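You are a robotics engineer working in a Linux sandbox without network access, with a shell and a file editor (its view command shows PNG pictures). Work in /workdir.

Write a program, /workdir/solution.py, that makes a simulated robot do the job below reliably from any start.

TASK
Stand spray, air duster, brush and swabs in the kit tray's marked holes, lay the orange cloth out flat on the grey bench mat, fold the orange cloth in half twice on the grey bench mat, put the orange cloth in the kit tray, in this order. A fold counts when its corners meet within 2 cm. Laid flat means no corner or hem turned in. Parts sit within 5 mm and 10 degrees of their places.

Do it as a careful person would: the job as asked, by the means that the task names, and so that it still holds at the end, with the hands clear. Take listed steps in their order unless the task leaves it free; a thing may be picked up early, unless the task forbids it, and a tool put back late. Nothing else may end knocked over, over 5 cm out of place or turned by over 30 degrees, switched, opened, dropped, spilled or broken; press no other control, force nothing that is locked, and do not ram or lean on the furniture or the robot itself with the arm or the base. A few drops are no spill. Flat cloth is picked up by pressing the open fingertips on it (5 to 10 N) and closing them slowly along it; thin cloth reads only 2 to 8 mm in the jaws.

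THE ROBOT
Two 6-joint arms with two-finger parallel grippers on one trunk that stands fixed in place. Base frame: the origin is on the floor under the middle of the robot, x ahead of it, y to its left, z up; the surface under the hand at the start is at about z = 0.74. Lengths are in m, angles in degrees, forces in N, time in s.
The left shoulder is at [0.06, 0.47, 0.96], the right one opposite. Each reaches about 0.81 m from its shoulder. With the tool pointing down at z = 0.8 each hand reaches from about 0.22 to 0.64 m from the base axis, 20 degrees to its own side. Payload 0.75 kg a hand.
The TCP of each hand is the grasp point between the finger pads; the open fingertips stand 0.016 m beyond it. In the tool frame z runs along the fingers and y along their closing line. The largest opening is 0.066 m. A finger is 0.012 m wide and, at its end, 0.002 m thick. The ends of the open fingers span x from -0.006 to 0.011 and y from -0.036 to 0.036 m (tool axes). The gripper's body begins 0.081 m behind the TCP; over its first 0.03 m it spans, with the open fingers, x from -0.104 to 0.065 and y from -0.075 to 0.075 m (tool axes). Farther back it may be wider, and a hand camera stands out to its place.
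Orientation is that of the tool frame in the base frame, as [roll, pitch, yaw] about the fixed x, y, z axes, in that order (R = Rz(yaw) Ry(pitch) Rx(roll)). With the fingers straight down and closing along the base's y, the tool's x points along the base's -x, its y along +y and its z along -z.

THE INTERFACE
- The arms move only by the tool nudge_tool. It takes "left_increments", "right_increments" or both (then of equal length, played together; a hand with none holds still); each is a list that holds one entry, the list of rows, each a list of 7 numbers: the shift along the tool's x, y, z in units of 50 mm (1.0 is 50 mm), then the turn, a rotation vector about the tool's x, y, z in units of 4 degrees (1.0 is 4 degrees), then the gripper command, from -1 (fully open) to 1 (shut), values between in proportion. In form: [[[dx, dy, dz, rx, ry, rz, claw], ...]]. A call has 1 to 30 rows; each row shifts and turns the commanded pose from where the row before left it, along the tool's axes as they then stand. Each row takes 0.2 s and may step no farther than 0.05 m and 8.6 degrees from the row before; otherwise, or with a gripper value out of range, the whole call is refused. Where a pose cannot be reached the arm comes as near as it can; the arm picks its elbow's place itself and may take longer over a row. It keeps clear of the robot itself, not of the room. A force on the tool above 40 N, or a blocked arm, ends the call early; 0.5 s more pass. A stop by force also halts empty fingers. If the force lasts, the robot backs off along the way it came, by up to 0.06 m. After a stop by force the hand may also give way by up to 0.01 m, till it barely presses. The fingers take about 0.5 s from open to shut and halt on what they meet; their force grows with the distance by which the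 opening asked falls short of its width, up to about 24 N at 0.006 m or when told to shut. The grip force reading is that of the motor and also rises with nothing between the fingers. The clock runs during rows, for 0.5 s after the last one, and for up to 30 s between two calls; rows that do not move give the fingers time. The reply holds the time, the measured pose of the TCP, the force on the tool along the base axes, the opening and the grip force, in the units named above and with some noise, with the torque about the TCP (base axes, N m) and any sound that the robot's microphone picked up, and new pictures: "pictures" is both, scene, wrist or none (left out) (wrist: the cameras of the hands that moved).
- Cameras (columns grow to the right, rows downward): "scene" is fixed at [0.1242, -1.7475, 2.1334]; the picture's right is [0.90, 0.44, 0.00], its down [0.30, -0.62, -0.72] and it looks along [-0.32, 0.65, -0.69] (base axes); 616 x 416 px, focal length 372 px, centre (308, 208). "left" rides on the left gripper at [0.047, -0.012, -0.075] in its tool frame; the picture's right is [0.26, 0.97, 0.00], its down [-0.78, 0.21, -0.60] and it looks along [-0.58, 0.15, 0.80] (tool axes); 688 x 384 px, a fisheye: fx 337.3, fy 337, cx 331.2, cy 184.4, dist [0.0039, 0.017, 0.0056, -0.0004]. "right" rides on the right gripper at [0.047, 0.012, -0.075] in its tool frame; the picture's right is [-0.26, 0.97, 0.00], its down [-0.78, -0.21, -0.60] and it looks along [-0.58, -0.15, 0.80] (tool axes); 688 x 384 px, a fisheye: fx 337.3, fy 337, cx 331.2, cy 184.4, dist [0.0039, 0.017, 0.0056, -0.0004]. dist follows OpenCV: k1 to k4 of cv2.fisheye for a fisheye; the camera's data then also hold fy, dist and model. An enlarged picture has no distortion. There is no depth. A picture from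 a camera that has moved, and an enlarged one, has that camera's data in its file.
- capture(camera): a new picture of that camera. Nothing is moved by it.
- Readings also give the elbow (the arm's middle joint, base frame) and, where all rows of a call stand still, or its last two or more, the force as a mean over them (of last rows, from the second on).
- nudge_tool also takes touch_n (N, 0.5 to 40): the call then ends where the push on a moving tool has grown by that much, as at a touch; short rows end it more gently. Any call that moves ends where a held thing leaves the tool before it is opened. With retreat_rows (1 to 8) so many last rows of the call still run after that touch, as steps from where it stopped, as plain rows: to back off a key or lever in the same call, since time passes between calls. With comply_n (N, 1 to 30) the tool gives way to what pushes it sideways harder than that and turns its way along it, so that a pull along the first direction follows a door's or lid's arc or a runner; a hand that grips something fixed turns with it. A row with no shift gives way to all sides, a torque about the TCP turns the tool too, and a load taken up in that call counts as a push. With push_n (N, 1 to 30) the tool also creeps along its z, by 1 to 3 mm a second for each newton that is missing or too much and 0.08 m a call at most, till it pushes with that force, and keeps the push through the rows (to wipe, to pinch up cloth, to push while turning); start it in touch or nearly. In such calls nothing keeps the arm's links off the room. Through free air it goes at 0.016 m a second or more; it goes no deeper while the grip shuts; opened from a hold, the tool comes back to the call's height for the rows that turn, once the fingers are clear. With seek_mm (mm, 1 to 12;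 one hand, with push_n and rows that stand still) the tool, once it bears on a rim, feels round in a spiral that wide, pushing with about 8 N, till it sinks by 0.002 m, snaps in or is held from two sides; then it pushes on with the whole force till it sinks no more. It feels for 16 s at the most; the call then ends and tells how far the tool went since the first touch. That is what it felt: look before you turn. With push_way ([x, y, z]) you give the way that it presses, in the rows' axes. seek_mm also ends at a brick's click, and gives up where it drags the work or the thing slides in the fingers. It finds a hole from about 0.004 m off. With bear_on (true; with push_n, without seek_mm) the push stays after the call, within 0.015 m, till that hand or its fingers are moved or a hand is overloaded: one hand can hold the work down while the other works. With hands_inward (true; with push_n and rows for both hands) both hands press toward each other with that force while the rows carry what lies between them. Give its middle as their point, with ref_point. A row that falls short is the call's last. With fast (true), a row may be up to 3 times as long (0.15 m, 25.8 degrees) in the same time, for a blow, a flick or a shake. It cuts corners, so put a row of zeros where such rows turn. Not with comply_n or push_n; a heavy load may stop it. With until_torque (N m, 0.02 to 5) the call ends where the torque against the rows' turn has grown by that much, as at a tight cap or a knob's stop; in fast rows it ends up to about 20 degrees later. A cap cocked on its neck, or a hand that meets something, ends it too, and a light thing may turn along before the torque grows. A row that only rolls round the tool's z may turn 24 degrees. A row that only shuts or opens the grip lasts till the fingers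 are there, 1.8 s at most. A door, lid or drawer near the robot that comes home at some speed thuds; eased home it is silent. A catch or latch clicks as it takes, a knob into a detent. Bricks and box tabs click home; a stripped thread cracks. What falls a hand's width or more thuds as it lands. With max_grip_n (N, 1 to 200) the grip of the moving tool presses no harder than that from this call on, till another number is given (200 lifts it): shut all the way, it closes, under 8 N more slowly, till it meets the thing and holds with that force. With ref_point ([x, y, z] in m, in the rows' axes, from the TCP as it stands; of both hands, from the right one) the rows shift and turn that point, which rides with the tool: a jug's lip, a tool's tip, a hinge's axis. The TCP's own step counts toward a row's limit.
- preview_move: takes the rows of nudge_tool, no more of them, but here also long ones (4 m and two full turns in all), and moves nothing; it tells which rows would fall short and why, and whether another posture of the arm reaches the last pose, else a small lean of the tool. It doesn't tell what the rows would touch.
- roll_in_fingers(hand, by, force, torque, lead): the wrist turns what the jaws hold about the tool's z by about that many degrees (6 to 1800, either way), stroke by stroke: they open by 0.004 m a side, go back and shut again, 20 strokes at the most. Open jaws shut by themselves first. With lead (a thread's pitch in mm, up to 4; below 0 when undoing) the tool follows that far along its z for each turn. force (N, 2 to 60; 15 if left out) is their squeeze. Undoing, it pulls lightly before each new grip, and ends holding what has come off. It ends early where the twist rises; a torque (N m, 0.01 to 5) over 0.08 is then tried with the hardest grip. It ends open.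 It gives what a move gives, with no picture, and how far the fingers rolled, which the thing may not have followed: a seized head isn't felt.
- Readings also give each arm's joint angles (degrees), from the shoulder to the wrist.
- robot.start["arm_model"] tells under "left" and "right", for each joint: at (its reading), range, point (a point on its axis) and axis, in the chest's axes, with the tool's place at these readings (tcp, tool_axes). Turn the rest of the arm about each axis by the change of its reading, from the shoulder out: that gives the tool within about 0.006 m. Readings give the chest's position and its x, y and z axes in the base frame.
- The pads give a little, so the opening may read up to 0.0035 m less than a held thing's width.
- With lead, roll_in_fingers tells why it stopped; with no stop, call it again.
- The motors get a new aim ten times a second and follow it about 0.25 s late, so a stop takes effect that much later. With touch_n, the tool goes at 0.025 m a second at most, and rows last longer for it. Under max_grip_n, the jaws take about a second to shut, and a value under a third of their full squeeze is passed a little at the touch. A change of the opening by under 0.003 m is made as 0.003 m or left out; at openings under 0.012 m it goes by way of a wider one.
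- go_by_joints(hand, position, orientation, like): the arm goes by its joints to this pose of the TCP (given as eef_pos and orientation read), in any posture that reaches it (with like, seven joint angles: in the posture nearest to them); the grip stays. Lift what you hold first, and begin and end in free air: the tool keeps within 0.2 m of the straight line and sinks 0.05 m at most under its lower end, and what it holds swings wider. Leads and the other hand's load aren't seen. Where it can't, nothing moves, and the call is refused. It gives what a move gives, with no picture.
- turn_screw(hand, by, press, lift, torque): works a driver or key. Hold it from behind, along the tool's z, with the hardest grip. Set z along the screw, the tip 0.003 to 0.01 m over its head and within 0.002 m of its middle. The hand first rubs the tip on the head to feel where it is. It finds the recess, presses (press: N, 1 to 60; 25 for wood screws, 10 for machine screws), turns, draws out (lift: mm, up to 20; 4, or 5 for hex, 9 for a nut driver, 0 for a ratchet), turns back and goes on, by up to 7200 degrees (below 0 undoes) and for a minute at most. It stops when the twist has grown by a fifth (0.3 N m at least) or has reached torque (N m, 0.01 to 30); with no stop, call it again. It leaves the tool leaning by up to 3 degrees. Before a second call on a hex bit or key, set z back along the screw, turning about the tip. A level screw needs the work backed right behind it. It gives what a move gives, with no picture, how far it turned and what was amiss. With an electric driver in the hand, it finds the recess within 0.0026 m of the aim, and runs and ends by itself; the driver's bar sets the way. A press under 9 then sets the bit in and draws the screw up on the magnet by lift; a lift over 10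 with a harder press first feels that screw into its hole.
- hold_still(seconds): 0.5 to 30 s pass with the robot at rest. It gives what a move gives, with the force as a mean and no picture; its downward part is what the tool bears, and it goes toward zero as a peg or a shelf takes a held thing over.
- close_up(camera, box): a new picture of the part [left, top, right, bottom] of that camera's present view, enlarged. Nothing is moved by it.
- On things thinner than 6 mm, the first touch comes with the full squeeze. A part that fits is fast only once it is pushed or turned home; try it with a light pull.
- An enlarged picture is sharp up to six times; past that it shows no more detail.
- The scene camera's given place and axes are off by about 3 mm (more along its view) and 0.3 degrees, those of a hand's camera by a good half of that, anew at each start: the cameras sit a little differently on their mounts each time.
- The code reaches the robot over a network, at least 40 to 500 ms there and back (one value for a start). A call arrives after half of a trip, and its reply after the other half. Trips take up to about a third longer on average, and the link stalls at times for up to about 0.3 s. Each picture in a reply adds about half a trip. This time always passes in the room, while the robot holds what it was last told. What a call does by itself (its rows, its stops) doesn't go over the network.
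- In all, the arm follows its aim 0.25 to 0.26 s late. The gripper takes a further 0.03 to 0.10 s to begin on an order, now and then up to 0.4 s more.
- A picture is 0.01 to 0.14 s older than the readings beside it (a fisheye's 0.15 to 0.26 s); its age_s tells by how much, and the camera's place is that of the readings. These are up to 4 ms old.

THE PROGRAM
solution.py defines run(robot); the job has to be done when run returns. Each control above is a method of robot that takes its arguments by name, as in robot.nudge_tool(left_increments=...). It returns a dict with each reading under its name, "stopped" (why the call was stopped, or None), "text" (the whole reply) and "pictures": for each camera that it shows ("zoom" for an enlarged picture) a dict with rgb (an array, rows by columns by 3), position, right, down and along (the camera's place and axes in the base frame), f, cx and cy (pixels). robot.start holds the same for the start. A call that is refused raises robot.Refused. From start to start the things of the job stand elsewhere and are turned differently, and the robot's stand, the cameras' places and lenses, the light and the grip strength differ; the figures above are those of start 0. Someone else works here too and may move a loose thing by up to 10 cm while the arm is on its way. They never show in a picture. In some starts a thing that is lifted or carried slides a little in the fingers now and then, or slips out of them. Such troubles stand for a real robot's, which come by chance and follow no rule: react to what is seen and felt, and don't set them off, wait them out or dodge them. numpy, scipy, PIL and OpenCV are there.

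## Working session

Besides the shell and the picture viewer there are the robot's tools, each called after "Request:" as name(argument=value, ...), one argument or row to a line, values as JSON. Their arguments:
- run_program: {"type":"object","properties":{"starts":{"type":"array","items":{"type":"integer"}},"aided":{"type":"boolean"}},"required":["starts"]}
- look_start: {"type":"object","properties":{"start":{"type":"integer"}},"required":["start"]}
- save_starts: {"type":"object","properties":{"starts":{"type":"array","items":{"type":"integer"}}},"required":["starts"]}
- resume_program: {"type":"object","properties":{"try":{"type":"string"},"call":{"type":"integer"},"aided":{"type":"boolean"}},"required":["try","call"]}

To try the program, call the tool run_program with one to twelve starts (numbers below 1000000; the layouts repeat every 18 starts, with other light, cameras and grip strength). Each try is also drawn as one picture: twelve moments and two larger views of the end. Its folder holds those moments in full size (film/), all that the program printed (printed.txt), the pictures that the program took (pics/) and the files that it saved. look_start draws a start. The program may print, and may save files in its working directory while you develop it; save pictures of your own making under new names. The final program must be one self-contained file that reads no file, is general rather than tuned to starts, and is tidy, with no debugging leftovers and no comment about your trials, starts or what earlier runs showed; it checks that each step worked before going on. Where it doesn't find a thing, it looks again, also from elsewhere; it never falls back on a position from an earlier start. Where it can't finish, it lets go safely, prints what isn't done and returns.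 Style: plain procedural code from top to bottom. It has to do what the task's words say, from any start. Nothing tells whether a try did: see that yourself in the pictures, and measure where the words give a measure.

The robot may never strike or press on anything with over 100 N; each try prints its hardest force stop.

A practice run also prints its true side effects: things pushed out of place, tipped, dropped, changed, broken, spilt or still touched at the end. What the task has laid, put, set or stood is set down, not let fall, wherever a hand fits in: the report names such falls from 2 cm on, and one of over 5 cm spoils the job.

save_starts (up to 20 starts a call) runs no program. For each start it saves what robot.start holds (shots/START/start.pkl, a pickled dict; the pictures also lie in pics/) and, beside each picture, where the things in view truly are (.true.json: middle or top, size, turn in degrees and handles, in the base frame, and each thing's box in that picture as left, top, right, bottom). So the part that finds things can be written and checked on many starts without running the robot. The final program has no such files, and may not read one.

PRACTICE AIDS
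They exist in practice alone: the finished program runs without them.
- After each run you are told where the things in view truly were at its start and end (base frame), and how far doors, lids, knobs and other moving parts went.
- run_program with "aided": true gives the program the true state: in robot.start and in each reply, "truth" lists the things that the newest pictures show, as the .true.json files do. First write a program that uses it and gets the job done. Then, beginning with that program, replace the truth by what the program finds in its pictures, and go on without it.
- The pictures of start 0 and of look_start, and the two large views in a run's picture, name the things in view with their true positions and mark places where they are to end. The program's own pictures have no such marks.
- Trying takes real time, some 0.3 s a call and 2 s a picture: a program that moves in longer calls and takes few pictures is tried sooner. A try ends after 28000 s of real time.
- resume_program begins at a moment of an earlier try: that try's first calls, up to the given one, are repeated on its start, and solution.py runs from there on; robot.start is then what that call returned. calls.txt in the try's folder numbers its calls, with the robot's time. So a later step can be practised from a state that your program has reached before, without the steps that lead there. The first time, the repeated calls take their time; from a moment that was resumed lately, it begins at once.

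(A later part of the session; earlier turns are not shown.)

```bash
cd /workdir; cat dev/src/p60*.py dev/src/p65*.py
```

```text
# ---------------------------------------------------------------- seeing the cloth

CLOTH = 0.315
CELL = 0.002
OVERVIEW = (40, 0, 630, 60)


def silhouette(views, z):
    """The cloth's outline at a height, anticlockwise and a cell apart, with how far inside it each cell is; or None."""
    reach = np.add(MAT_HALF, 0.1)
    grid = level_grid(world.mat[:2] - reach, world.mat[:2] + reach, z, CELL)
    votes, seen = cloth_votes(views, grid)
    mask = cv2.morphologyEx((votes > 0.7).astype(np.uint8), cv2.MORPH_OPEN, np.ones((3, 3)))
    contours = cv2.findContours(mask, cv2.RETR_EXTERNAL, cv2.CHAIN_APPROX_NONE)[0]
    contour = max(contours, key=cv2.contourArea, default=None)
    if contour is None or cv2.contourArea(contour) * CELL ** 2 < 0.002:
        return None
    mask = cv2.drawContours(np.zeros_like(mask), [contour], -1, 1, -1)
    points = gaussian_filter1d(grid[contour[:, 0, 1], contour[:, 0, 0]], 0.8, axis=0, mode="wrap")
    if np.cross(points, np.roll(points, -1, 0))[:, 2].sum() < 0:
        points = points[::-1]
    lengths = np.cumsum(norm(points - np.roll(points, 1, 0)))
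    outline = np.column_stack([np.interp(np.arange(0, lengths[-1], CELL), lengths, part, period=lengths[-1])
                               for part in (*points.T[:2], np.full(len(points), TABLE))])
    return Bag(outline=outline, origin=grid[0, 0], depth=cv2.distanceTransform(mask, cv2.DIST_L2, 5) * CELL,
               middle=at_height(grid[mask > 0].mean(0), TABLE), cover=mask.sum() * (CELL / CLOTH) ** 2,
               whole=seen[cv2.dilate(mask, np.ones((7, 7))) > 0].all(), z=z)


def depth_in(shape, points):
    return sample(shape.depth, (points - shape.origin)[..., 1::-1] / CELL)


def bends(shape, arm):
    """By how many degrees the outline turns left at each point, between stretches of this length."""
    ahead, behind = (np.roll(shape.outline, -way * round(arm / CELL), 0) - shape.outline for way in (1, -1))
    return np.degrees(np.arctan2(np.cross(ahead, behind)[:, 2], -(ahead * behind).sum(1)))


def squareness(shape):
    """How much each point of the outline is like a corner of the cloth lying flat, from 0 to 1."""
    return np.exp(-sum(((bends(shape, arm) - angle) / 30) ** 2 for arm, angle in ((0.014, 80), (0.04, 87))))


def likely_hems(shape):
    """Stretches of the outline that may be hems, the likeliest first: their two ends and their length."""
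    bend, square, count = bends(shape, 0.018), squareness(shape), len(shape.outline)
    tips = np.flatnonzero((bend > 40) & (bend == maximum_filter1d(bend, 21, mode="wrap")))
    stretches = [(first, last, 0.0) for first, last in permutations(tips, 2)]
    stretches += [(tip - back, tip - back + 100, 0.03) for tip in tips for back in (0, 100)]
    hems = []
    for first, last, doubt in stretches:
        ends = np.array([first, last]) % count
        chord, arc = norm(np.subtract(*shape.outline[ends])), (last - first) % count * CELL
        if 0.1 < chord < CLOTH + 0.03 and arc < CLOTH + 0.07:
            score = chord - 0.7 * (arc - chord) - 3 * max(chord - CLOTH - 0.008, 0) + 0.03 * square[ends].sum() - doubt
            hems.append(Bag(score=score, ends=shape.outline[ends], length=min(arc + 0.015, CLOTH)))
    return sorted(hems, key=lambda hem: -hem.score)


def four_corners(shape):
    """The outline as a quadrangle, from the near right corner on: corners, sides, and how it departs from them."""
    angle = (cv2.minAreaRect(shape.outline[:, :2].astype(np.float32))[2] + 45) % 90 - 45
    indices = [np.argmax(shape.outline @ heading(angle + way)) for way in (225, 315, 45, 135)]
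    corners = shape.outline[indices]
    sides = np.roll(corners, -1, 0) - corners
    bulges = [np.cross(np.roll(shape.outline, -first, 0)[:(last - first) % len(shape.outline) + 1] - corner, unit(side))[:, 2]
              for first, last, corner, side in zip(indices, np.roll(indices, -1), corners, sides)]
    return Bag(corners=corners, turned=angle, sides=norm(sides), diagonals=norm(corners[:2] - corners[2:]),
               bends=maximum_filter1d(bends(shape, 0.016), 5, mode="wrap")[indices],
               dent=-min(map(min, bulges)), bulge=max(map(max, bulges)))


# ---------------------------------------------------------------- handling cloth
# Here a hand's place is that of its fingertips, with the tool's axes.

FINGERTIP = np.array([0.0035, 0, TIP])
WRIST_POINTS = box_points((-0.03, 0.03), (-0.03, 0.03), (-0.23, -0.11))[::3]
ABOVE_ALL = 0.90
PINCH = 0.045


def tip(hand):
    position, axes = pose(hand)
    return position + axes @ FINGERTIP


def tip_pose(point, axes):
    return np.asarray(point, float) - axes @ FINGERTIP, axes


def leaning(hand, point, axes):
    """The pose with the fingertips at a point and the tool leant toward the shoulder no more than reach asks."""
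    hinge = np.cross(unit(at_height(point - SHOULDER[hand], 0)), UP)
    options = []
    for lean in np.radians(sorted(range(-30, 76, 2), key=lambda angle: abs(angle - 0.1))):
        goal = tip_pose(point, turn(hinge * lean) @ axes)
        options.append((ease(hand, *goal), goal))
        if options[-1][0] > 2:
            break
    return max(options, key=lambda option: option[0])[1]


def glide(paths, step=0.035, rest=0):
    """Takes the fingertips of one hand or both through lists of places, leaning the tools as reach asks."""
    last = {hand: (tip(hand), pose(hand)[1]) for hand in paths}
    poses = {hand: [] for hand in paths}
    for goals in zip(*paths.values()):
        goals = {hand: (np.asarray(point, float), axes) for hand, (point, axes) in zip(paths, goals)}
        count = 1 + int(max(max(norm(point - last[hand][0]) / (1.9 * step),
                                norm(tool_angles(hand, axes) - tool_angles(hand, last[hand][1])) / 14)
                            for hand, (point, axes) in goals.items()))
        for hand, goal in goals.items():
            poses[hand] += [leaning(hand, *each) for each in between(hand, last[hand], goal, np.arange(1, count + 1) / count)]
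        last = goals
    for _ in range(4):
        stopped = move(poses, step, rest)
        if not stopped:
            return
        # Cloth that shifts in the jaws ends a call, though it may well be held still.
        if "left the tool" not in stopped:
            break
        done = np.argmin(sum(norm([position - pose(hand)[0] for position, _ in path]) for hand, path in poses.items()))
        poses = {hand: path[done:] for hand, path in poses.items()}
    raise Missed(stopped)


def steer(paths, step=0.025):
    """Like glide, but step by step, each making up for what the joints' friction held back."""
    last = {hand: (tip(hand), pose(hand)[1]) for hand in paths}
    for goals in zip(*paths.values()):
        goals = dict(zip(paths, goals))
        count = 1 + int(max(max(norm(point - last[hand][0]) / step, norm(turn_between(last[hand][1], axes)) / 0.12)
                            for hand, (point, axes) in goals.items()))
        for share in np.arange(1, count + 1) / count:
            stopped = send(rows_toward({hand: motor_pose(hand, *leaning(hand, *between(hand, last[hand], goal, [share])[0]))
                                        for hand, goal in goals.items()}))
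            if stopped and "left the tool" not in stopped:
                raise Missed(stopped)
        pat("steer")  #DEV
        last = goals


def rows_toward(wanted, least=2):
    """Rows that shift and turn each hand's command by as much as its reading is off a pose in motor terms."""
    offsets = {hand: (position - reading(hand)[0], turn_between(reading(hand)[1], axes))
               for hand, (position, axes) in wanted.items()}
    count = max(least, *(1 + int(max(norm(shift) / 0.04, norm(twist) / 0.13)) for shift, twist in offsets.values()))
    return {hand: [(world.command[hand][0] + part * shift, turn(part * twist) @ world.command[hand][1], world.jaws[hand])
                   for part in np.arange(1, count + 1) / count] for hand, (shift, twist) in offsets.items()}


def hands_gap(left, right):
    clouds = [swept(np.vstack([hand_points(0.03)[::2], WRIST_POINTS]), [each])[0] for each in (left, right)]
    return norm(clouds[0][:, None] - clouds[1]).min()


def watching(hand, centre, distance):
    """A place from which the hand's camera has a point in the middle of what the fingers leave free."""
    hinge = np.cross(unit(at_height(centre - SHOULDER[hand], 0) - [0.1, 0, 0]), UP)
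    for lean in range(14, 50, 2):
        axes = turn(hinge * np.radians(lean)) @ tool(-10 * SIDE[hand])
        position = centre - axes @ (CAMERA + [-0.1 * distance, 0, distance])
        if ease(hand, position, axes) > 3:
            break
    return position + axes @ FINGERTIP, axes


def watch(centre, distance, hands=HANDS):
    """Pictures of a place on the bench from above."""
    paths = {}
    for hand in hands:
        world.jaws[hand] = OPEN
        paths[hand] = [(at_height(tip(hand), max(tip(hand)[2], ABOVE_ALL)), pose(hand)[1]),
                       watching(hand, at_height(centre, TABLE) + [0, 0.045 * SIDE[hand], 0], distance)]
    glide(paths, 0.045, rest=2)
    return [look(hand, OVERVIEW) for hand in hands]


def see_cloth(centre, layers=1, distance=0.47):
    """The cloth's silhouette; where it isn't wholly in view, the hands look from elsewhere too."""
    views = []
    for places in (STOCK_LOOKS, SURVEY[1:5], SECOND_SURVEY):
        DEV.tag = "layers%d" % layers  #DEV
        views += watch(centre, distance)
        DEV.tag = ""  #DEV
        shape = silhouette(views, TABLE + 0.004 * layers)
        if shape is None:
            views += look_round(places)
            shape = silhouette(views, TABLE + 0.004 * layers)
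        if shape is not None:
            report(shape)  #DEV
            if shape.whole or places is SECOND_SURVEY:
                return shape
            centre, distance = shape.middle, 0.5
    raise Failed("the orange cloth was not found")


def bear_down(hands, newtons):
    """Lowers the fingertips until they press with about this force."""
    for _ in range(12):
        rows = {}
        for hand in hands:
            short = newtons - force(hand)[2]
            if short > 0.2 * newtons:
                position, axes = world.command[hand]
                way = UP + 0.5 * unit(at_height(position - SHOULDER[hand], 0)) * (short > 2.5 and force(hand)[2] > 2.5)
                rows[hand] = [(position - way * min(0.004, short * 0.0006), axes, world.jaws[hand])]
        if not rows:
            return
        send(rows)


def hover(goals, z):
    """Brings the fingertips to just over their places, from straight above."""
    paths = {}
    for hand, (point, axes) in goals.items():
        level = max(tip(hand)[2], z + 0.02) if norm((tip(hand) - point)[:2]) < 0.07 else ABOVE_ALL
        paths[hand] = [(at_height(tip(hand), max(tip(hand)[2], level)), pose(hand)[1]),
                       (at_height(point, min(level, ABOVE_ALL)), axes), (at_height(point, min(level, z + 0.05)), axes)]
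    glide(paths, 0.04)
    poses = {hand: tip_pose(at_height(point, z), axes) for hand, (point, axes) in goals.items()}
    stopped = move({hand: [(position + 0.008 * UP, axes)] for hand, (position, axes) in poses.items()}, 0.02)
    if stopped or move({hand: [(position + (position - pose(hand)[0]) * [1, 1, 0], axes)]
                        for hand, (position, axes) in poses.items()}, 0.02):
        raise Missed("the way down to the cloth is blocked")


def shut(hands, push):
    """Shuts the jaws slowly while they press on the cloth."""
    for _ in range(4):
        bear_down(hands, push)
        widths = [*np.arange(max(opening(hand) for hand in hands) - 0.005, 0.011, -0.005), 0.0]
        if not send({hand: [(*world.command[hand], width) for width in widths] for hand in hands}):
            return


def holds_cloth(hand):
    return 0.0012 < opening(hand) < 0.03


def pinch(goals, width=PINCH, push=9, layers=1):
    """Pinches up the cloth at the given places and lifts it a little."""
    for more in range(3):
        for hand in goals:
            world.jaws[hand] = min(width + 0.007 * more, OPEN)
        hover(goals, TABLE + 0.006 * layers)
        bear_down(goals, push + 2 * more)
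        log("down", [(hand, (tip(hand) - at_height(goals[hand][0], TABLE)) * 1000, force(hand)[2]) for hand in goals])  #DEV
        shut(goals, push + 2 * more)
        glide({hand: [(tip(hand) + 0.025 * UP, axes)] for hand, (_, axes) in goals.items()}, 0.012)
        log("pinched", [opening(hand) for hand in goals])  #DEV
        goals = {hand: goal for hand, goal in goals.items() if not holds_cloth(hand)}
        if not goals:
            return
    raise Missed("the cloth could not be pinched")


def open_gently(hands, width):
    for hand in hands:
        world.jaws[hand] = max(opening(hand), 0.008)
    set_jaws({hand: width for hand in hands}, rows=round(width / 0.007))


def unpinch(hands, width=0.035, back=0.05):
    """Opens the jaws and draws them back, then up, off the cloth."""
    open_gently(hands, width)
    glide({hand: [(tip(hand) - back * pose(hand)[1][:, 2] + (0.055 - back) * UP, pose(hand)[1])] for hand in hands}, 0.015)


# How a folded cloth is scooped: how far the lower fingertip is under its edge, the opening, and the tool's lean.
SCOOP = [(-0.015, 0.055, 56), (-0.003, 0.055, 56), (0.009, 0.052, 56), (0.02, 0.036, 52), (0.028, 0.014, 47)]
DEEP_SCOOP = [(-0.011, 0.064, 47), (0.001, 0.064, 52), (0.013, 0.064, 57), (0.025, 0.056, 56), (0.035, 0.038, 52),
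              (0.043, 0.02, 47)]


def facing(hand, inward, lean):
    """The tool with its fingers leant to point inward, one of them over the other."""
    return tool(bearing(-inward * SIDE[hand]) - 90, 0, -SIDE[hand] * lean)


def scoop(hand, edge, inward, steps):
    """Takes all layers at an edge: one fingertip slides under them along the mat while the other comes down on top.

    The finger lies as flat as it can, so that the hems ride up on it instead of being pushed ahead of it.
    """
    places = [(edge + under * inward + (width / 2 + 0.001) * (np.sin(np.radians(lean)) * UP + np.cos(np.radians(lean)) * inward),
               facing(hand, inward, lean)) for under, width, lean in steps]
    log("scoop room", [round(1000 * float(room(swept(np.vstack([hand_points(step[1]), WRIST_POINTS]), [tip_pose(*place)])).min())) for place, step in zip(places, steps)])  #DEV
    if not all(feasible(hand, [tip_pose(*place)], width, 0.005) for place, (_, width, _) in zip(places, steps)):
        raise Missed("there is no room beside the folded cloth")
    poses = [motor_pose(hand, *tip_pose(*place)) for place in places]
    world.jaws[hand] = steps[0][1]
    hover({hand: places[0]}, places[0][0][2] + 0.004)
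    for before, (position, axes), (_, width, _) in zip(poses[:1] + poses, poses, steps):
        height = reading(hand)[0][2] + position[2] - before[0][2]
        rows = rows_toward({hand: (at_height(position, height), axes)}, 8)[hand]
        send({hand: [(*row[:2], value) for row, value in zip(rows, np.linspace(world.jaws[hand], width, len(rows) + 1)[1:])]},
             push_n=4, push_way=(-world.command[hand][1][2]).tolist())
        log("scoop", round(float(force(hand)[2]), 1), "lower tip", ((tip(hand) - edge + pose(hand)[1][:, 1] * (opening(hand) / 2 + 0.001) * -np.sign(pose(hand)[1][2, 1])) * 1000).round(1))  #DEV
        if getattr(DEV, "scoop_film", 0): look(hand, (200, 60, 480, 300))  #DEV
    set_jaws({hand: 0.0}, rest=2)
    log("scooped", opening(hand), (tip(hand) - edge) * 1000)  #DEV
    steer({hand: [(tip(hand) + 0.012 * UP, pose(hand)[1])]})
    recommand(hand, *reading(hand))
    if not holds_cloth(hand):
        raise Missed("the folded cloth could not be taken")


def stroke(plan, width, layers=1, step=0.04):
    """Slides the fingertips of one hand or both from a start to an end, pressing lightly. They stay down."""
    for hand in plan:
        world.jaws[hand] = width
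    hover({hand: (start, axes) for hand, (start, _, axes) in plan.items()}, TABLE + 0.003 * (layers + 1))
    for _ in range(10):
        bear_down(plan, 4)
        paths = {}
        log("stroke", [(((end - tip(hand))[:2] * 1000).round(1).tolist(), round(float(tip(hand)[2]) * 1000, 1), float(force(hand)[2])) for hand, (_, end, _) in plan.items()], truth_now() if layers > 1 else "")  #DEV
        for hand, (start, end, _) in plan.items():
            way, rest = unit(end - start), at_height(end - tip(hand), 0)
            if rest @ way > 0.1 * norm(end - start):
                position, axes = true_pose(hand, *world.command[hand])
                shift = way * min(rest @ way + 0.001, step) + 0.7 * (rest - way * (rest @ way))
                paths[hand] = [(position + shift + np.clip(force(hand)[2] - 6, 0, 5) * 0.0006 * UP, axes)]
        if not paths or move(paths, 0.01):
            return


def drop_cloth():
    """Lowers whatever cloth is still held as far as there is room, and lets go of it."""
    for hand in HANDS:
        if world.jaws[hand] == 0:
            for drop in np.arange(tip(hand)[2] - TABLE - 0.03, 0, -0.02):
                goal = leaning(hand, tip(hand) - drop * UP, pose(hand)[1])
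                if ease(hand, *goal) > 0 and route_margin(hand, [pose(hand), goal], hand_points(OPEN), None) > -0.01:
                    move({hand: [goal]}, 0.02)
                    break
    set_jaws({hand: max(world.jaws[hand], PINCH) for hand in HANDS}, rows=3)


def feasible(hand, poses, width, margin=0.012):
    """Whether a hand with this opening can take these poses, clear of everything but the cloth."""
    return (min(ease(hand, position + lift * UP, axes) for position, axes in poses for lift in (0, 0.02)) > 3
            and room(swept(np.vstack([hand_points(width), WRIST_POINTS]), poses)).min() > margin)


def pinches(hand, shape, point, hem):
    """Ways to pinch the cloth close to a point of its outline, the best first: those that close across the hem."""
    near = level_grid(point[:2] - 0.06, point[:2] + 0.06, TABLE, CELL).reshape(-1, 3)
    found = []
    for yaw in np.arange(-165, 166, 15) - 45 * SIDE[hand]:
        half = heading(yaw + 90) * PINCH / 2
        fits = near[np.minimum(depth_in(shape, near + half), depth_in(shape, near - half)) > 0.009]
        if not len(fits):
            continue
        centre = fits[np.argmin(norm(fits - point))]
        for pitch in (0, 10, -10, 20, -20, 30, 40):
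            goal = tip_pose(centre, tool(yaw, pitch))
            if feasible(hand, [goal], PINCH + 0.01):
                cost = (norm(centre - point) + 0.025 * (heading(yaw + 90) @ unit(hem)) ** 2 + 0.0001 * abs(pitch - 5)
                        + 0.00008 * max(0, abs(yaw + 45 * SIDE[hand]) - 60))
                found.append(Bag(cost=cost, point=centre, yaw=yaw, axes=goal[1], tips=(centre + half, centre - half)))
                break
    return sorted(found, key=lambda each: each.cost)


def abreast(frame, way, holds):
    """Paths for both hands along a frame's x, one to each side.

    A row of the way: x, z, half their span, and the pitch; x and pitch are for both hands or a pair.
    """
    return {hand: [(to_base(frame, (np.resize(x, 2)[index], SIDE[hand] * half, z)),
                    turn(UP * frame[2]) @ turn((0, -np.radians(np.resize(pitch, 2)[index]), 0)) @ holds[hand])
                   for x, z, half, pitch in way] for index, hand in enumerate(HANDS)}


def carry_cloth(frame, way, holds, step=0.03, rest=0):
    glide(abreast(frame, way, holds), step, rest)
    log("carried", [opening(hand) for hand in HANDS], [(tip(hand) * 1000).round().astype(int).tolist() for hand in HANDS], truth_now())  #DEV
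```

```bash
cd /workdir; cat dev/src/p70*.py dev/src/p80*.py
```

```text
# ---------------------------------------------------------------- laying the cloth out

def tray_side():
    """The y of the tray's left side."""
    return to_base(world.tray, box_points(*((-half, half) for half in TRAY_HALF), (0, 0)))[:, 1].max()


def work_centre():
    return np.array([0.42, max(0.0, tray_side() + 0.23), TABLE])


def plan_lift(shape, hem):
    """The best pinches for both hands at the ends of a stretch of the outline, or None."""
    plans = []
    for ends in (hem.ends, hem.ends[::-1]):
        if abs(90 - bearing(ends[0] - ends[1]) % 360) > 120 and bearing(ends[0] - ends[1]) % 360 < 330:
            continue
        ways = [pinches(hand, shape, end, ends[0] - ends[1])[:10] for hand, end in zip(HANDS, ends)]
        for grips in sorted(product(*ways), key=lambda pair: pair[0].cost + pair[1].cost):
            across = grips[0].point - grips[1].point
            swing = (270 - bearing(across)) % 360 - 180
            if (all(abs(grip.yaw + swing + 45 * SIDE[hand]) < 135 for hand, grip in zip(HANDS, grips))
                    and hands_gap(*(tip_pose(grip.point, grip.axes) for grip in grips)) > 0.03):
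                outward = np.cross(across, UP) @ (shape.middle - grips[0].point) < 0
                span = min(norm(first - second) for first in grips[0].tips for second in grips[1].tips)
                plans.append(Bag(grips=dict(zip(HANDS, grips)), swing=swing, outward=outward,
                                 half=(span + hem.length - norm(ends[0] - ends[1])) / 2 + 0.005,
                                 loss=0.5 * (grips[0].cost + grips[1].cost) + 0.0001 * abs(swing) + 0.012 * outward))
                break
    return min(plans, key=lambda plan: plan.loss, default=None)


def lift_and_lay(plan):
    """Hangs the cloth from both hands and draws it out over the mat, with the held hem leading."""
    pinch({hand: (grip.point, grip.axes) for hand, grip in plan.grips.items()})
    glide({hand: [(at_height(grip.point, ABOVE_ALL), grip.axes)] for hand, grip in plan.grips.items()}, 0.03)
    holds = {hand: tool(grip.yaw + plan.swing) for hand, grip in plan.grips.items()}
    frame, half = (0.0, work_centre()[1], 0.0), plan.half
    aside = frame[1] - half - SHOULDER["right"][1]
    if plan.outward:
        far = min(0.61, SHOULDER["right"][0] + np.sqrt(0.68 ** 2 - aside ** 2))
        hang = [(0.40, 0.99, half - 0.01, 0), (0.25, 1.05, half, 0)]
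        lay = [(0.29, 1.02, half, 0), (0.34, 0.97, half, 0), (far - 0.1, 0.83, half, 15), (far, 0.762, half, 25)]
    else:
        far = min(0.66, SHOULDER["right"][0] + np.sqrt(0.715 ** 2 - aside ** 2))
        near = max(0.28, world.mat[0] - MAT_HALF[0] + 0.065)
        hang = [(0.45, 1.0, half - 0.01, 0), (far, 1.05, half, 30)]
        lay = [(far - 0.06, 1.015, half, 25), (near + 0.12, 0.84, half, 0), (near + 0.045, 0.785, half, -20),
               (near, 0.762, half, -25)]
    carry_cloth(frame, hang, holds, rest=2)
    film((0.48, frame[1], 0.9), tag="hang")  #DEV
    carry_cloth(frame, lay, holds)
    unpinch(HANDS, 0.03)
    return to_base(frame, [(lay[-1][0], side * half, TABLE) for side in (1, -1)])


def plan_stroke(shape):
    """The longest way to draw the open cloth along by the corners of its near or its far hem, or None."""
    form = four_corners(shape)
    if shape.cover < 0.83 or form.sides.min() < 0.25 or abs(form.turned) > 15:
        return None
    along = unit(form.corners[1:3].sum(0) - form.corners[::3].sum(0))
    for length, (way, ends) in product((0.08, 0.065, 0.05, 0.035), ((1, [2, 1]), (-1, [3, 0]))):
        corners, plan = form.corners[ends], {}
        for hand, corner in zip(HANDS, corners):
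            outward = np.cross(UP, along) * SIDE[hand]
            near = level_grid(corner[:2] - 0.05, corner[:2] + 0.05, TABLE, CELL).reshape(-1, 3)
            start = near[np.argmin(norm(near - corner + 0.018 * (way * along + outward)) + (depth_in(shape, near) < 0.015))]
            end = corners.mean(0) + length * way * along + (CLOTH / 2 + 0.004) * outward + start - corner
            for pitch, yaw in product(way * np.array([10, 20, 30]), SIDE[hand] * np.array([0, -30, -60])):
                axes = tool(yaw, pitch)
                if hand not in plan and feasible(hand, [tip_pose(point, axes) for point in np.linspace(start, end, 3)], 0.02):
                    plan[hand] = start, end, axes
        if (len(plan) == 2 and norm(corners[0] - corners[1]) > 0.275 and form.bends[ends].min() > 50
                and within_mat([end for _, end, _ in plan.values()], 0.035)):
            return plan
    return None


def stroke_out(plan):
    """Slides the cloth along under the fingertips, which pulls out ripples and unrolls what is tucked under behind."""
    stroke(plan, 0.014)
    glide({hand: [(tip(hand) + 0.05 * UP, axes)] for hand, (_, _, axes) in plan.items()}, 0.02)


def draw(shape, point, end):
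    """Draws a point of the cloth's outline to another place with one hand. Returns whether a hand could."""
    for hand in sorted(HANDS, key=lambda hand: norm(end - SHOULDER[hand])):
        for grip in pinches(hand, shape, point, np.zeros(3))[:1] if norm((end - SHOULDER[hand])[:2]) < 0.68 else ():
            log("fetch", hand, grip.point, end)  #DEV
            park(OTHER[hand])
            pinch({hand: (grip.point, grip.axes)})
            end = end + grip.point - point
            high = ABOVE_ALL if room(np.linspace(grip.point, end, 12) + 0.04 * UP).min() < 0.06 else TABLE + 0.04
            glide({hand: [(at_height(grip.point, high), grip.axes), (at_height(end, high), grip.axes),
                          (at_height(end, TABLE + 0.018), grip.axes)]}, 0.025)
            unpinch([hand])
            return True
    return False


def free_hem(shape, hems):
    """Draws one of these hems along by its end to where both hands can take it. Returns whether that was possible."""
    for length, hem, way in product((0.03, 0.06, 0.09), hems, (1, -1)):
        first, last = hem.ends[::way]
        shift = length * unit(first - last)
        there = Bag(depth=shape.depth, origin=shape.origin + shift, middle=shape.middle + shift)
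        end = first + shift + 0.02 * unit(shift)
        if (within_mat(end, 0.03) and room(end + 0.05 * UP) > 0.04 and plan_lift(there, Bag(ends=hem.ends + shift, length=hem.length))
                and draw(shape, first, end)):
            return True
    return False


def fetch(shape):
    """Draws the cloth toward the middle of the free mat. Returns whether a hand could get at it."""
    centre = work_centre()
    shift = centre - shape.middle
    return any(draw(shape, point, np.clip(point + shift, (0.3, centre[1] - 0.12, 0), (0.55, centre[1] + 0.2, 1)))
               for point in sorted(shape.outline[::12], key=lambda point: -point @ shift))


def within_mat(points, margin=0.0):
    return (abs(to_frame(world.mat, points)[..., :2]) < np.subtract(MAT_HALF, margin)).all()


def on_mat(shape):
    return within_mat(shape.outline) and room(shape.outline + 0.01 * UP).min() > 0


def lies_flat(shape, slack):
    """Whether the cloth lies square to the robot as a full square, with no corner or hem turned in."""
    form = four_corners(shape)
    return (on_mat(shape) and abs(form.turned) < 20
            and shape.cover > 0.95 - 2 * slack and form.bends.min() > 61 - 500 * slack and form.dent < 0.012 + slack
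            and form.sides.min() > CLOTH - 0.013 - slack and form.diagonals.min() > np.sqrt(2) * CLOTH - 0.014 - slack)


def lay_anew(shape, tried):
    """Lifts the cloth by its likeliest hem and lays it, or else fetches it nearer. Returns where the held hem lies."""
    hems = likely_hems(shape)
    # A stretch that was held last time, or missed, without the cloth coming open is less likely a hem.
    for hem in hems:
        hem.score -= (norm(tried[:, :, None] - hem.ends).min(1).max(1) < 0.07).sum() * (0.08 if shape.cover < 0.85 else 0.02)
    hems = sorted(hems, key=lambda hem: -hem.score)[:5]
    value, plan = -1, None
    for hem in hems:
        option = plan_lift(shape, hem) if hem.score - 0.03 > value else None
        if option and hem.score - option.loss > value:
            value, plan = hem.score - option.loss, option
    log("hems", [(round(float(each.score), 3), each.ends[:, :2].round(3).tolist()) for each in hems[:3]], value, plan and (round(float(plan.swing)), bool(plan.outward), float(plan.half), [(g.point[:2].round(3).tolist(), int(g.yaw)) for g in plan.grips.values()]))  #DEV
    if plan is None or (value < hems[0].score - 0.09 and not world.fetched):
        better = [hem for hem in hems if hem.score > max(value + 0.08, 0.27)]
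        moved = not world.fetched and free_hem(shape, better)
        world.fetched = True
        if moved or ((plan is None or norm(shape.middle - work_centre()) > 0.06) and fetch(shape)):
            return tried[:0]
        if plan is None:
            raise Failed("no hand can get at the orange cloth")
    world.fetched = False
    try:
        return lift_and_lay(plan)[None]
    except Missed as trouble:
        log("MISSED", trouble)  #DEV
        drop_cloth()
        return np.vstack([tried, [[grip.point for grip in plan.grips.values()]]])


def lay_out(shape):
    """Lays the cloth anew and strokes it out until it is flat. Returns its silhouette."""
    # If the cloth lies folded already, its near side is no hem.
    tried, strokes, world.fetched = four_corners(shape).corners[None, ::3], 0, False
    for attempt in range(30):
        if lies_flat(shape, 0.001 * np.clip(attempt - 5, 0, 8)) and len(plan_first_fold(shape)) == 2:
            return shape
        DEV.attempts = getattr(DEV, "attempts", 0) + 1  #DEV
        if DEV.attempts > DEV.cap: break  #DEV
        plan = plan_stroke(shape) if strokes < 3 else None
        try:
            if plan:
                strokes += 1
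                log("STROKE", [(a[:2].round(3).tolist(), b[:2].round(3).tolist(), tool_angles(h, c).round().tolist()) for h, (a, b, c) in plan.items()])  #DEV
                stroke_out(plan)
            else:
                strokes, tried = 0, lay_anew(shape, tried)
        except Missed as trouble:
            log("MISSED", trouble)  #DEV
            drop_cloth()
        shape = see_cloth(work_centre())
    raise Failed("the orange cloth could not be laid out flat")


# ---------------------------------------------------------------- folding

def on_outline(shape, point, way):
    """Where the outline crosses the line that goes from inside through a point."""
    line = point + np.arange(-0.03, 0.03, 0.0005)[:, None] * way
    return line[max(np.count_nonzero(depth_in(shape, line) > CELL / 2) - 1, 0)]


def side_middles(shape):
    """The middles of the outline's left and right side, and the direction from the left to the right one."""
    corners = four_corners(shape).corners
    rightward = unit(corners[:2].sum(0) - corners[2:].sum(0))
    return on_outline(shape, corners[2:].mean(0), -rightward), on_outline(shape, corners[:2].mean(0), rightward), rightward


def plan_first_fold(shape):
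    """The pinches at the middles of the left and the right hem, as far as the hands can get there."""
    *middles, rightward = side_middles(shape)
    plan = {}
    for (hand, middle), pitch in product(zip(HANDS, middles), (8, 16, 24, 32)):
        inward = SIDE[hand] * rightward
        point, axes = middle + 0.018 * inward, tool(bearing(inward), pitch)
        if hand not in plan and feasible(hand, [tip_pose(point, axes)], 0.05):
            plan[hand] = point, axes
    return plan


# The way of the fingertips as they lay the hanging halves down toward the robot: x, z and the pitch of each hand.
FIRST_LAY = [(0.52, 0.895, 15), (0.39, 0.775, (14, 28)), (0.355, 0.755, (8, 30)), (0.325, 0.748, (3, 30))]


def fold_first(shape):
    """Lifts the cloth by both ends of its middle line and lays it as a strip, closed toward the robot.

    Returns its silhouette.
    """
    plan = plan_first_fold(shape)
    pinch(plan, 0.05)
    holds, half = {hand: tool(-90 * SIDE[hand], 8) for hand in HANDS}, CLOTH / 2 - 0.011
    left, right = (plan[hand][0] for hand in HANDS)
    here = (*(left + right)[:2] / 2, np.radians(bearing(left - right) - 90))
    there = (0.0, min(max(0.085, tray_side() + 0.3), world.mat[1] + MAT_HALF[1] - 0.175), 0.0)
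    carry_cloth(here, [(0, 0.84, half, 0), (0, 0.91, half, 0)], holds, 0.025)
    carry_cloth(there, [(x, 0.935, half, 15) for x in (0.555, 0.535)], holds, 0.025)
    steer(abreast(there, [(x, z, half, pitch) for x, z, pitch in FIRST_LAY], holds))
    unpinch(HANDS, 0.03, back=0.02)
    return see_cloth((0.40, there[1]), 2, 0.42)


def folded_once(shape):
    form = four_corners(shape)
    return (on_mat(shape) and abs(form.sides[1::2] - CLOTH).max() < 0.014 and 0.14 < form.sides[::2].min()
            and form.sides[::2].max() < 0.169 and form.dent < 0.014 and form.bulge < 0.022 and abs(form.turned) < 12)


def flap_length():
    """How far the end of the strip stands up beyond the left hand's fingertips, as the right hand's camera sees it."""
    axes, beside = pose("left")[1], np.outer((-1, 1), np.arange(0.02, 0.031, 0.002)).reshape(-1, 1)
    points = tip("left") - np.arange(-0.02, 0.06, 0.001)[:, None, None] * axes[:, 2] + beside * axes[:, 0]
    lengths = 0.001 * (cloth_votes([look("right", WIDE)], points)[0] > 0.5).sum(0) - 0.02
    log("flap", lengths * 1000)  #DEV
    return lengths.mean()


# The way of the fingertips that carry the strip's left end over: how far before its right end, z, and the
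# tool's lean. On the way down, the length of the flap is added.
UP_AND_OVER = [(0.277, 0.78, 38), (0.24, 0.815, 22), (0.165, 0.835, 15)]
DOWN_AGAIN = [(0.075, 0.815, 10), (0.027, 0.785, 5), (0.005, 0.765, 0)]
OFF = [(0.01, 0.775, 0), (-0.008, 0.82, 0)]


def fold_second(shape):
    """Folds the strip's left half over the right one. Returns the square's silhouette."""
    def along(way, more=0.0):
        return {"left": [(at_height(end - (before + more) * rightward, z), facing("left", rightward, lean))
                         for before, z, lean in way]}

    order_y()  #DEV
    start, end, rightward = side_middles(shape)
    log("ends", start, end)  #DEV
    glide({"right": [(at_height(end + 0.14 * rightward, 0.95), tool(bearing(-rightward), 48))]}, 0.045)
    scoop("left", start, rightward, SCOOP)
    end = end + np.cross(UP, rightward) * ((tip("left") - start) @ np.cross(UP, rightward))
    pat("scooped")  #DEV
    steer(along(UP_AND_OVER), 0.03)
    steer(along(DOWN_AGAIN, np.clip(flap_length(), 0.012, 0.045)), 0.03)
    film(end + [0, 0.06, 0.04], 0.13)  #DEV
    open_gently(["left"], 0.03)
    pat("opened")  #DEV
    glide(along(OFF), 0.015)
    pat("off")  #DEV
    film(end + [0, 0.06, 0.04], 0.13)  #DEV
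    corner, axes = end - 0.04 * np.cross(UP, rightward), tool(bearing(-rightward) - 180)
    world.jaws["left"] = 0.045
    glide({"left": [(at_height(corner - 0.075 * rightward, z), axes) for z in (0.83, SWEEP + 0.006)]}, 0.03)
    steer({"left": [(at_height(corner - before * rightward, SWEEP), axes) for before in (0.06, 0.0)]}, 0.02)
    return see_cloth(end - 0.08 * rightward, 3, 0.34)


SWEEP = TABLE + 0.03


def folded_twice(shape):
    form = four_corners(shape)
    return (0.135 < form.sides.min() and form.sides.max() < 0.172 and form.diagonals.max() < 0.232
            and max(form.dent, form.bulge) < 0.016)


# ---------------------------------------------------------------- putting the cloth in the tray

# The way of the fingertips in the tray's frame, over its left wall and down into the basin, with the tool's lean.
INTO_TRAY = [((-0.015, 0.15, 0.82), -15), ((-0.03, 0.06, 0.83), -3),
             ((-0.028, -0.005, 0.82), 3), ((-0.024, -0.03, 0.795), 4), ((-0.024, -0.028, 0.765), 4)]
CARRY_LEAN = 33
STOW_AT = 0.022


def stowed(shape):
    """Whether the cloth lies in the tray's basin, still folded."""
    return basin_depth(shape.outline).min() > -0.008 and 0.22 < shape.cover < 0.3 and four_corners(shape).sides.max() < 0.18


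def draw_into_tray(shape):
    """Takes the folded cloth by its right side and draws it low over the tray's wall.

    It stays flat that way, so its layers keep their places. Returns whether it lies well.
    """
    hand, (_, edge, ahead) = "right", side_middles(shape)
    park("left")
    scoop(hand, edge + STOW_AT * np.cross(UP, ahead), -ahead, DEEP_SCOOP)
    pat("scooped")  #DEV
    path = [(to_base(world.tray, point), tool(yaw + np.degrees(world.tray[2]), 0, CARRY_LEAN)) for point, yaw in INTO_TRAY]
    path.insert(0, (at_height(tip(hand) + 0.015 * unit(path[0][0] - tip(hand)), tip(hand)[2] + 0.012), facing(hand, -ahead, CARRY_LEAN)))
    steer({hand: path}, 0.03)
    film((world.tray[0] - 0.03, world.tray[1], 0.78), 0.15, "down")  #DEV
    open_gently([hand], 0.044)
    pat("opened")  #DEV
    steer({hand: [(to_base(world.tray, (-0.02, -0.085, 0.803)), pose(hand)[1])]}, 0.02)
    pat("off")  #DEV
    views = watch(to_base(world.tray, (-0.04, 0.06, 0)), 0.4, [hand])
    film((world.tray[0] - 0.03, world.tray[1], 0.78), 0.15, "end")  #DEV
    shape = silhouette(views, TABLE + 0.016)
    report(shape)  #DEV
    pat("end")  #DEV
    return shape is not None and stowed(shape)


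# ---------------------------------------------------------------- the job

def fold_and_stow(shape):
    """One go at folding the flat cloth twice and putting it in the tray. Returns whether all of that came out true."""
    shape = fold_first(shape)
    log("FOLDED1", folded_once(shape))  #DEV
    order_y()  #DEV
    if not folded_once(shape):
        return False
    shape = fold_second(shape)
    pat("mat")  #DEV
    film(shape.middle + 0.02 * UP, 0.12, "square")  #DEV
    log("FOLDED2", on_mat(shape), folded_twice(shape))  #DEV
    if not (on_mat(shape) and folded_twice(shape)):
        return False
    world.done += 1
    return draw_into_tray(shape)


def put_cloth_away():
    world.heap = []
    park(*HANDS)
    for _ in range(6):
        world.done = len(ITEMS)
        shape = lay_out(see_cloth(work_centre()))
        world.done += 1
        log("FLAT")  #DEV
        try:
            if fold_and_stow(shape):
                log("END")  #DEV
                return
        except Missed as trouble:
            log("MISSED", trouble)  #DEV
            drop_cloth()
    raise Failed("the orange cloth did not keep its folds")


def let_go_of_all():
    for hand in list(world.held):
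        put_down(hand)
        world.jaws[hand] = OPEN
        move({hand: [pose(hand)]}, rest=3)
    drop_cloth()


def run(robot):
    robot = Spy(robot)  #DEV
    begin(robot)
    steps = ["stand the %s in its hole" % name for name in ITEMS]
    steps += ["lay the cloth out flat", "fold it twice", "put it in the kit tray"]
    try:
        take_stock(calibrate())
        log('calibrated', world.debug, world.mat, world.tray); pickle.dump((world.error, world.mat, world.tray, world.cast), open('cal.pkl', 'wb'))  #DEV
        for name in ITEMS:
            stand_item(name)
            world.done += 1
        log('ITEMS DONE')  #DEV
        put_cloth_away()
    except (Failed, robot.Refused) as trouble:
        log('FAILED', trouble)  #DEV
        print("Stopped because %s. Not done: %s." % (trouble, "; ".join(steps[world.done:])))
        let_go_of_all()
    park(*HANDS)
```

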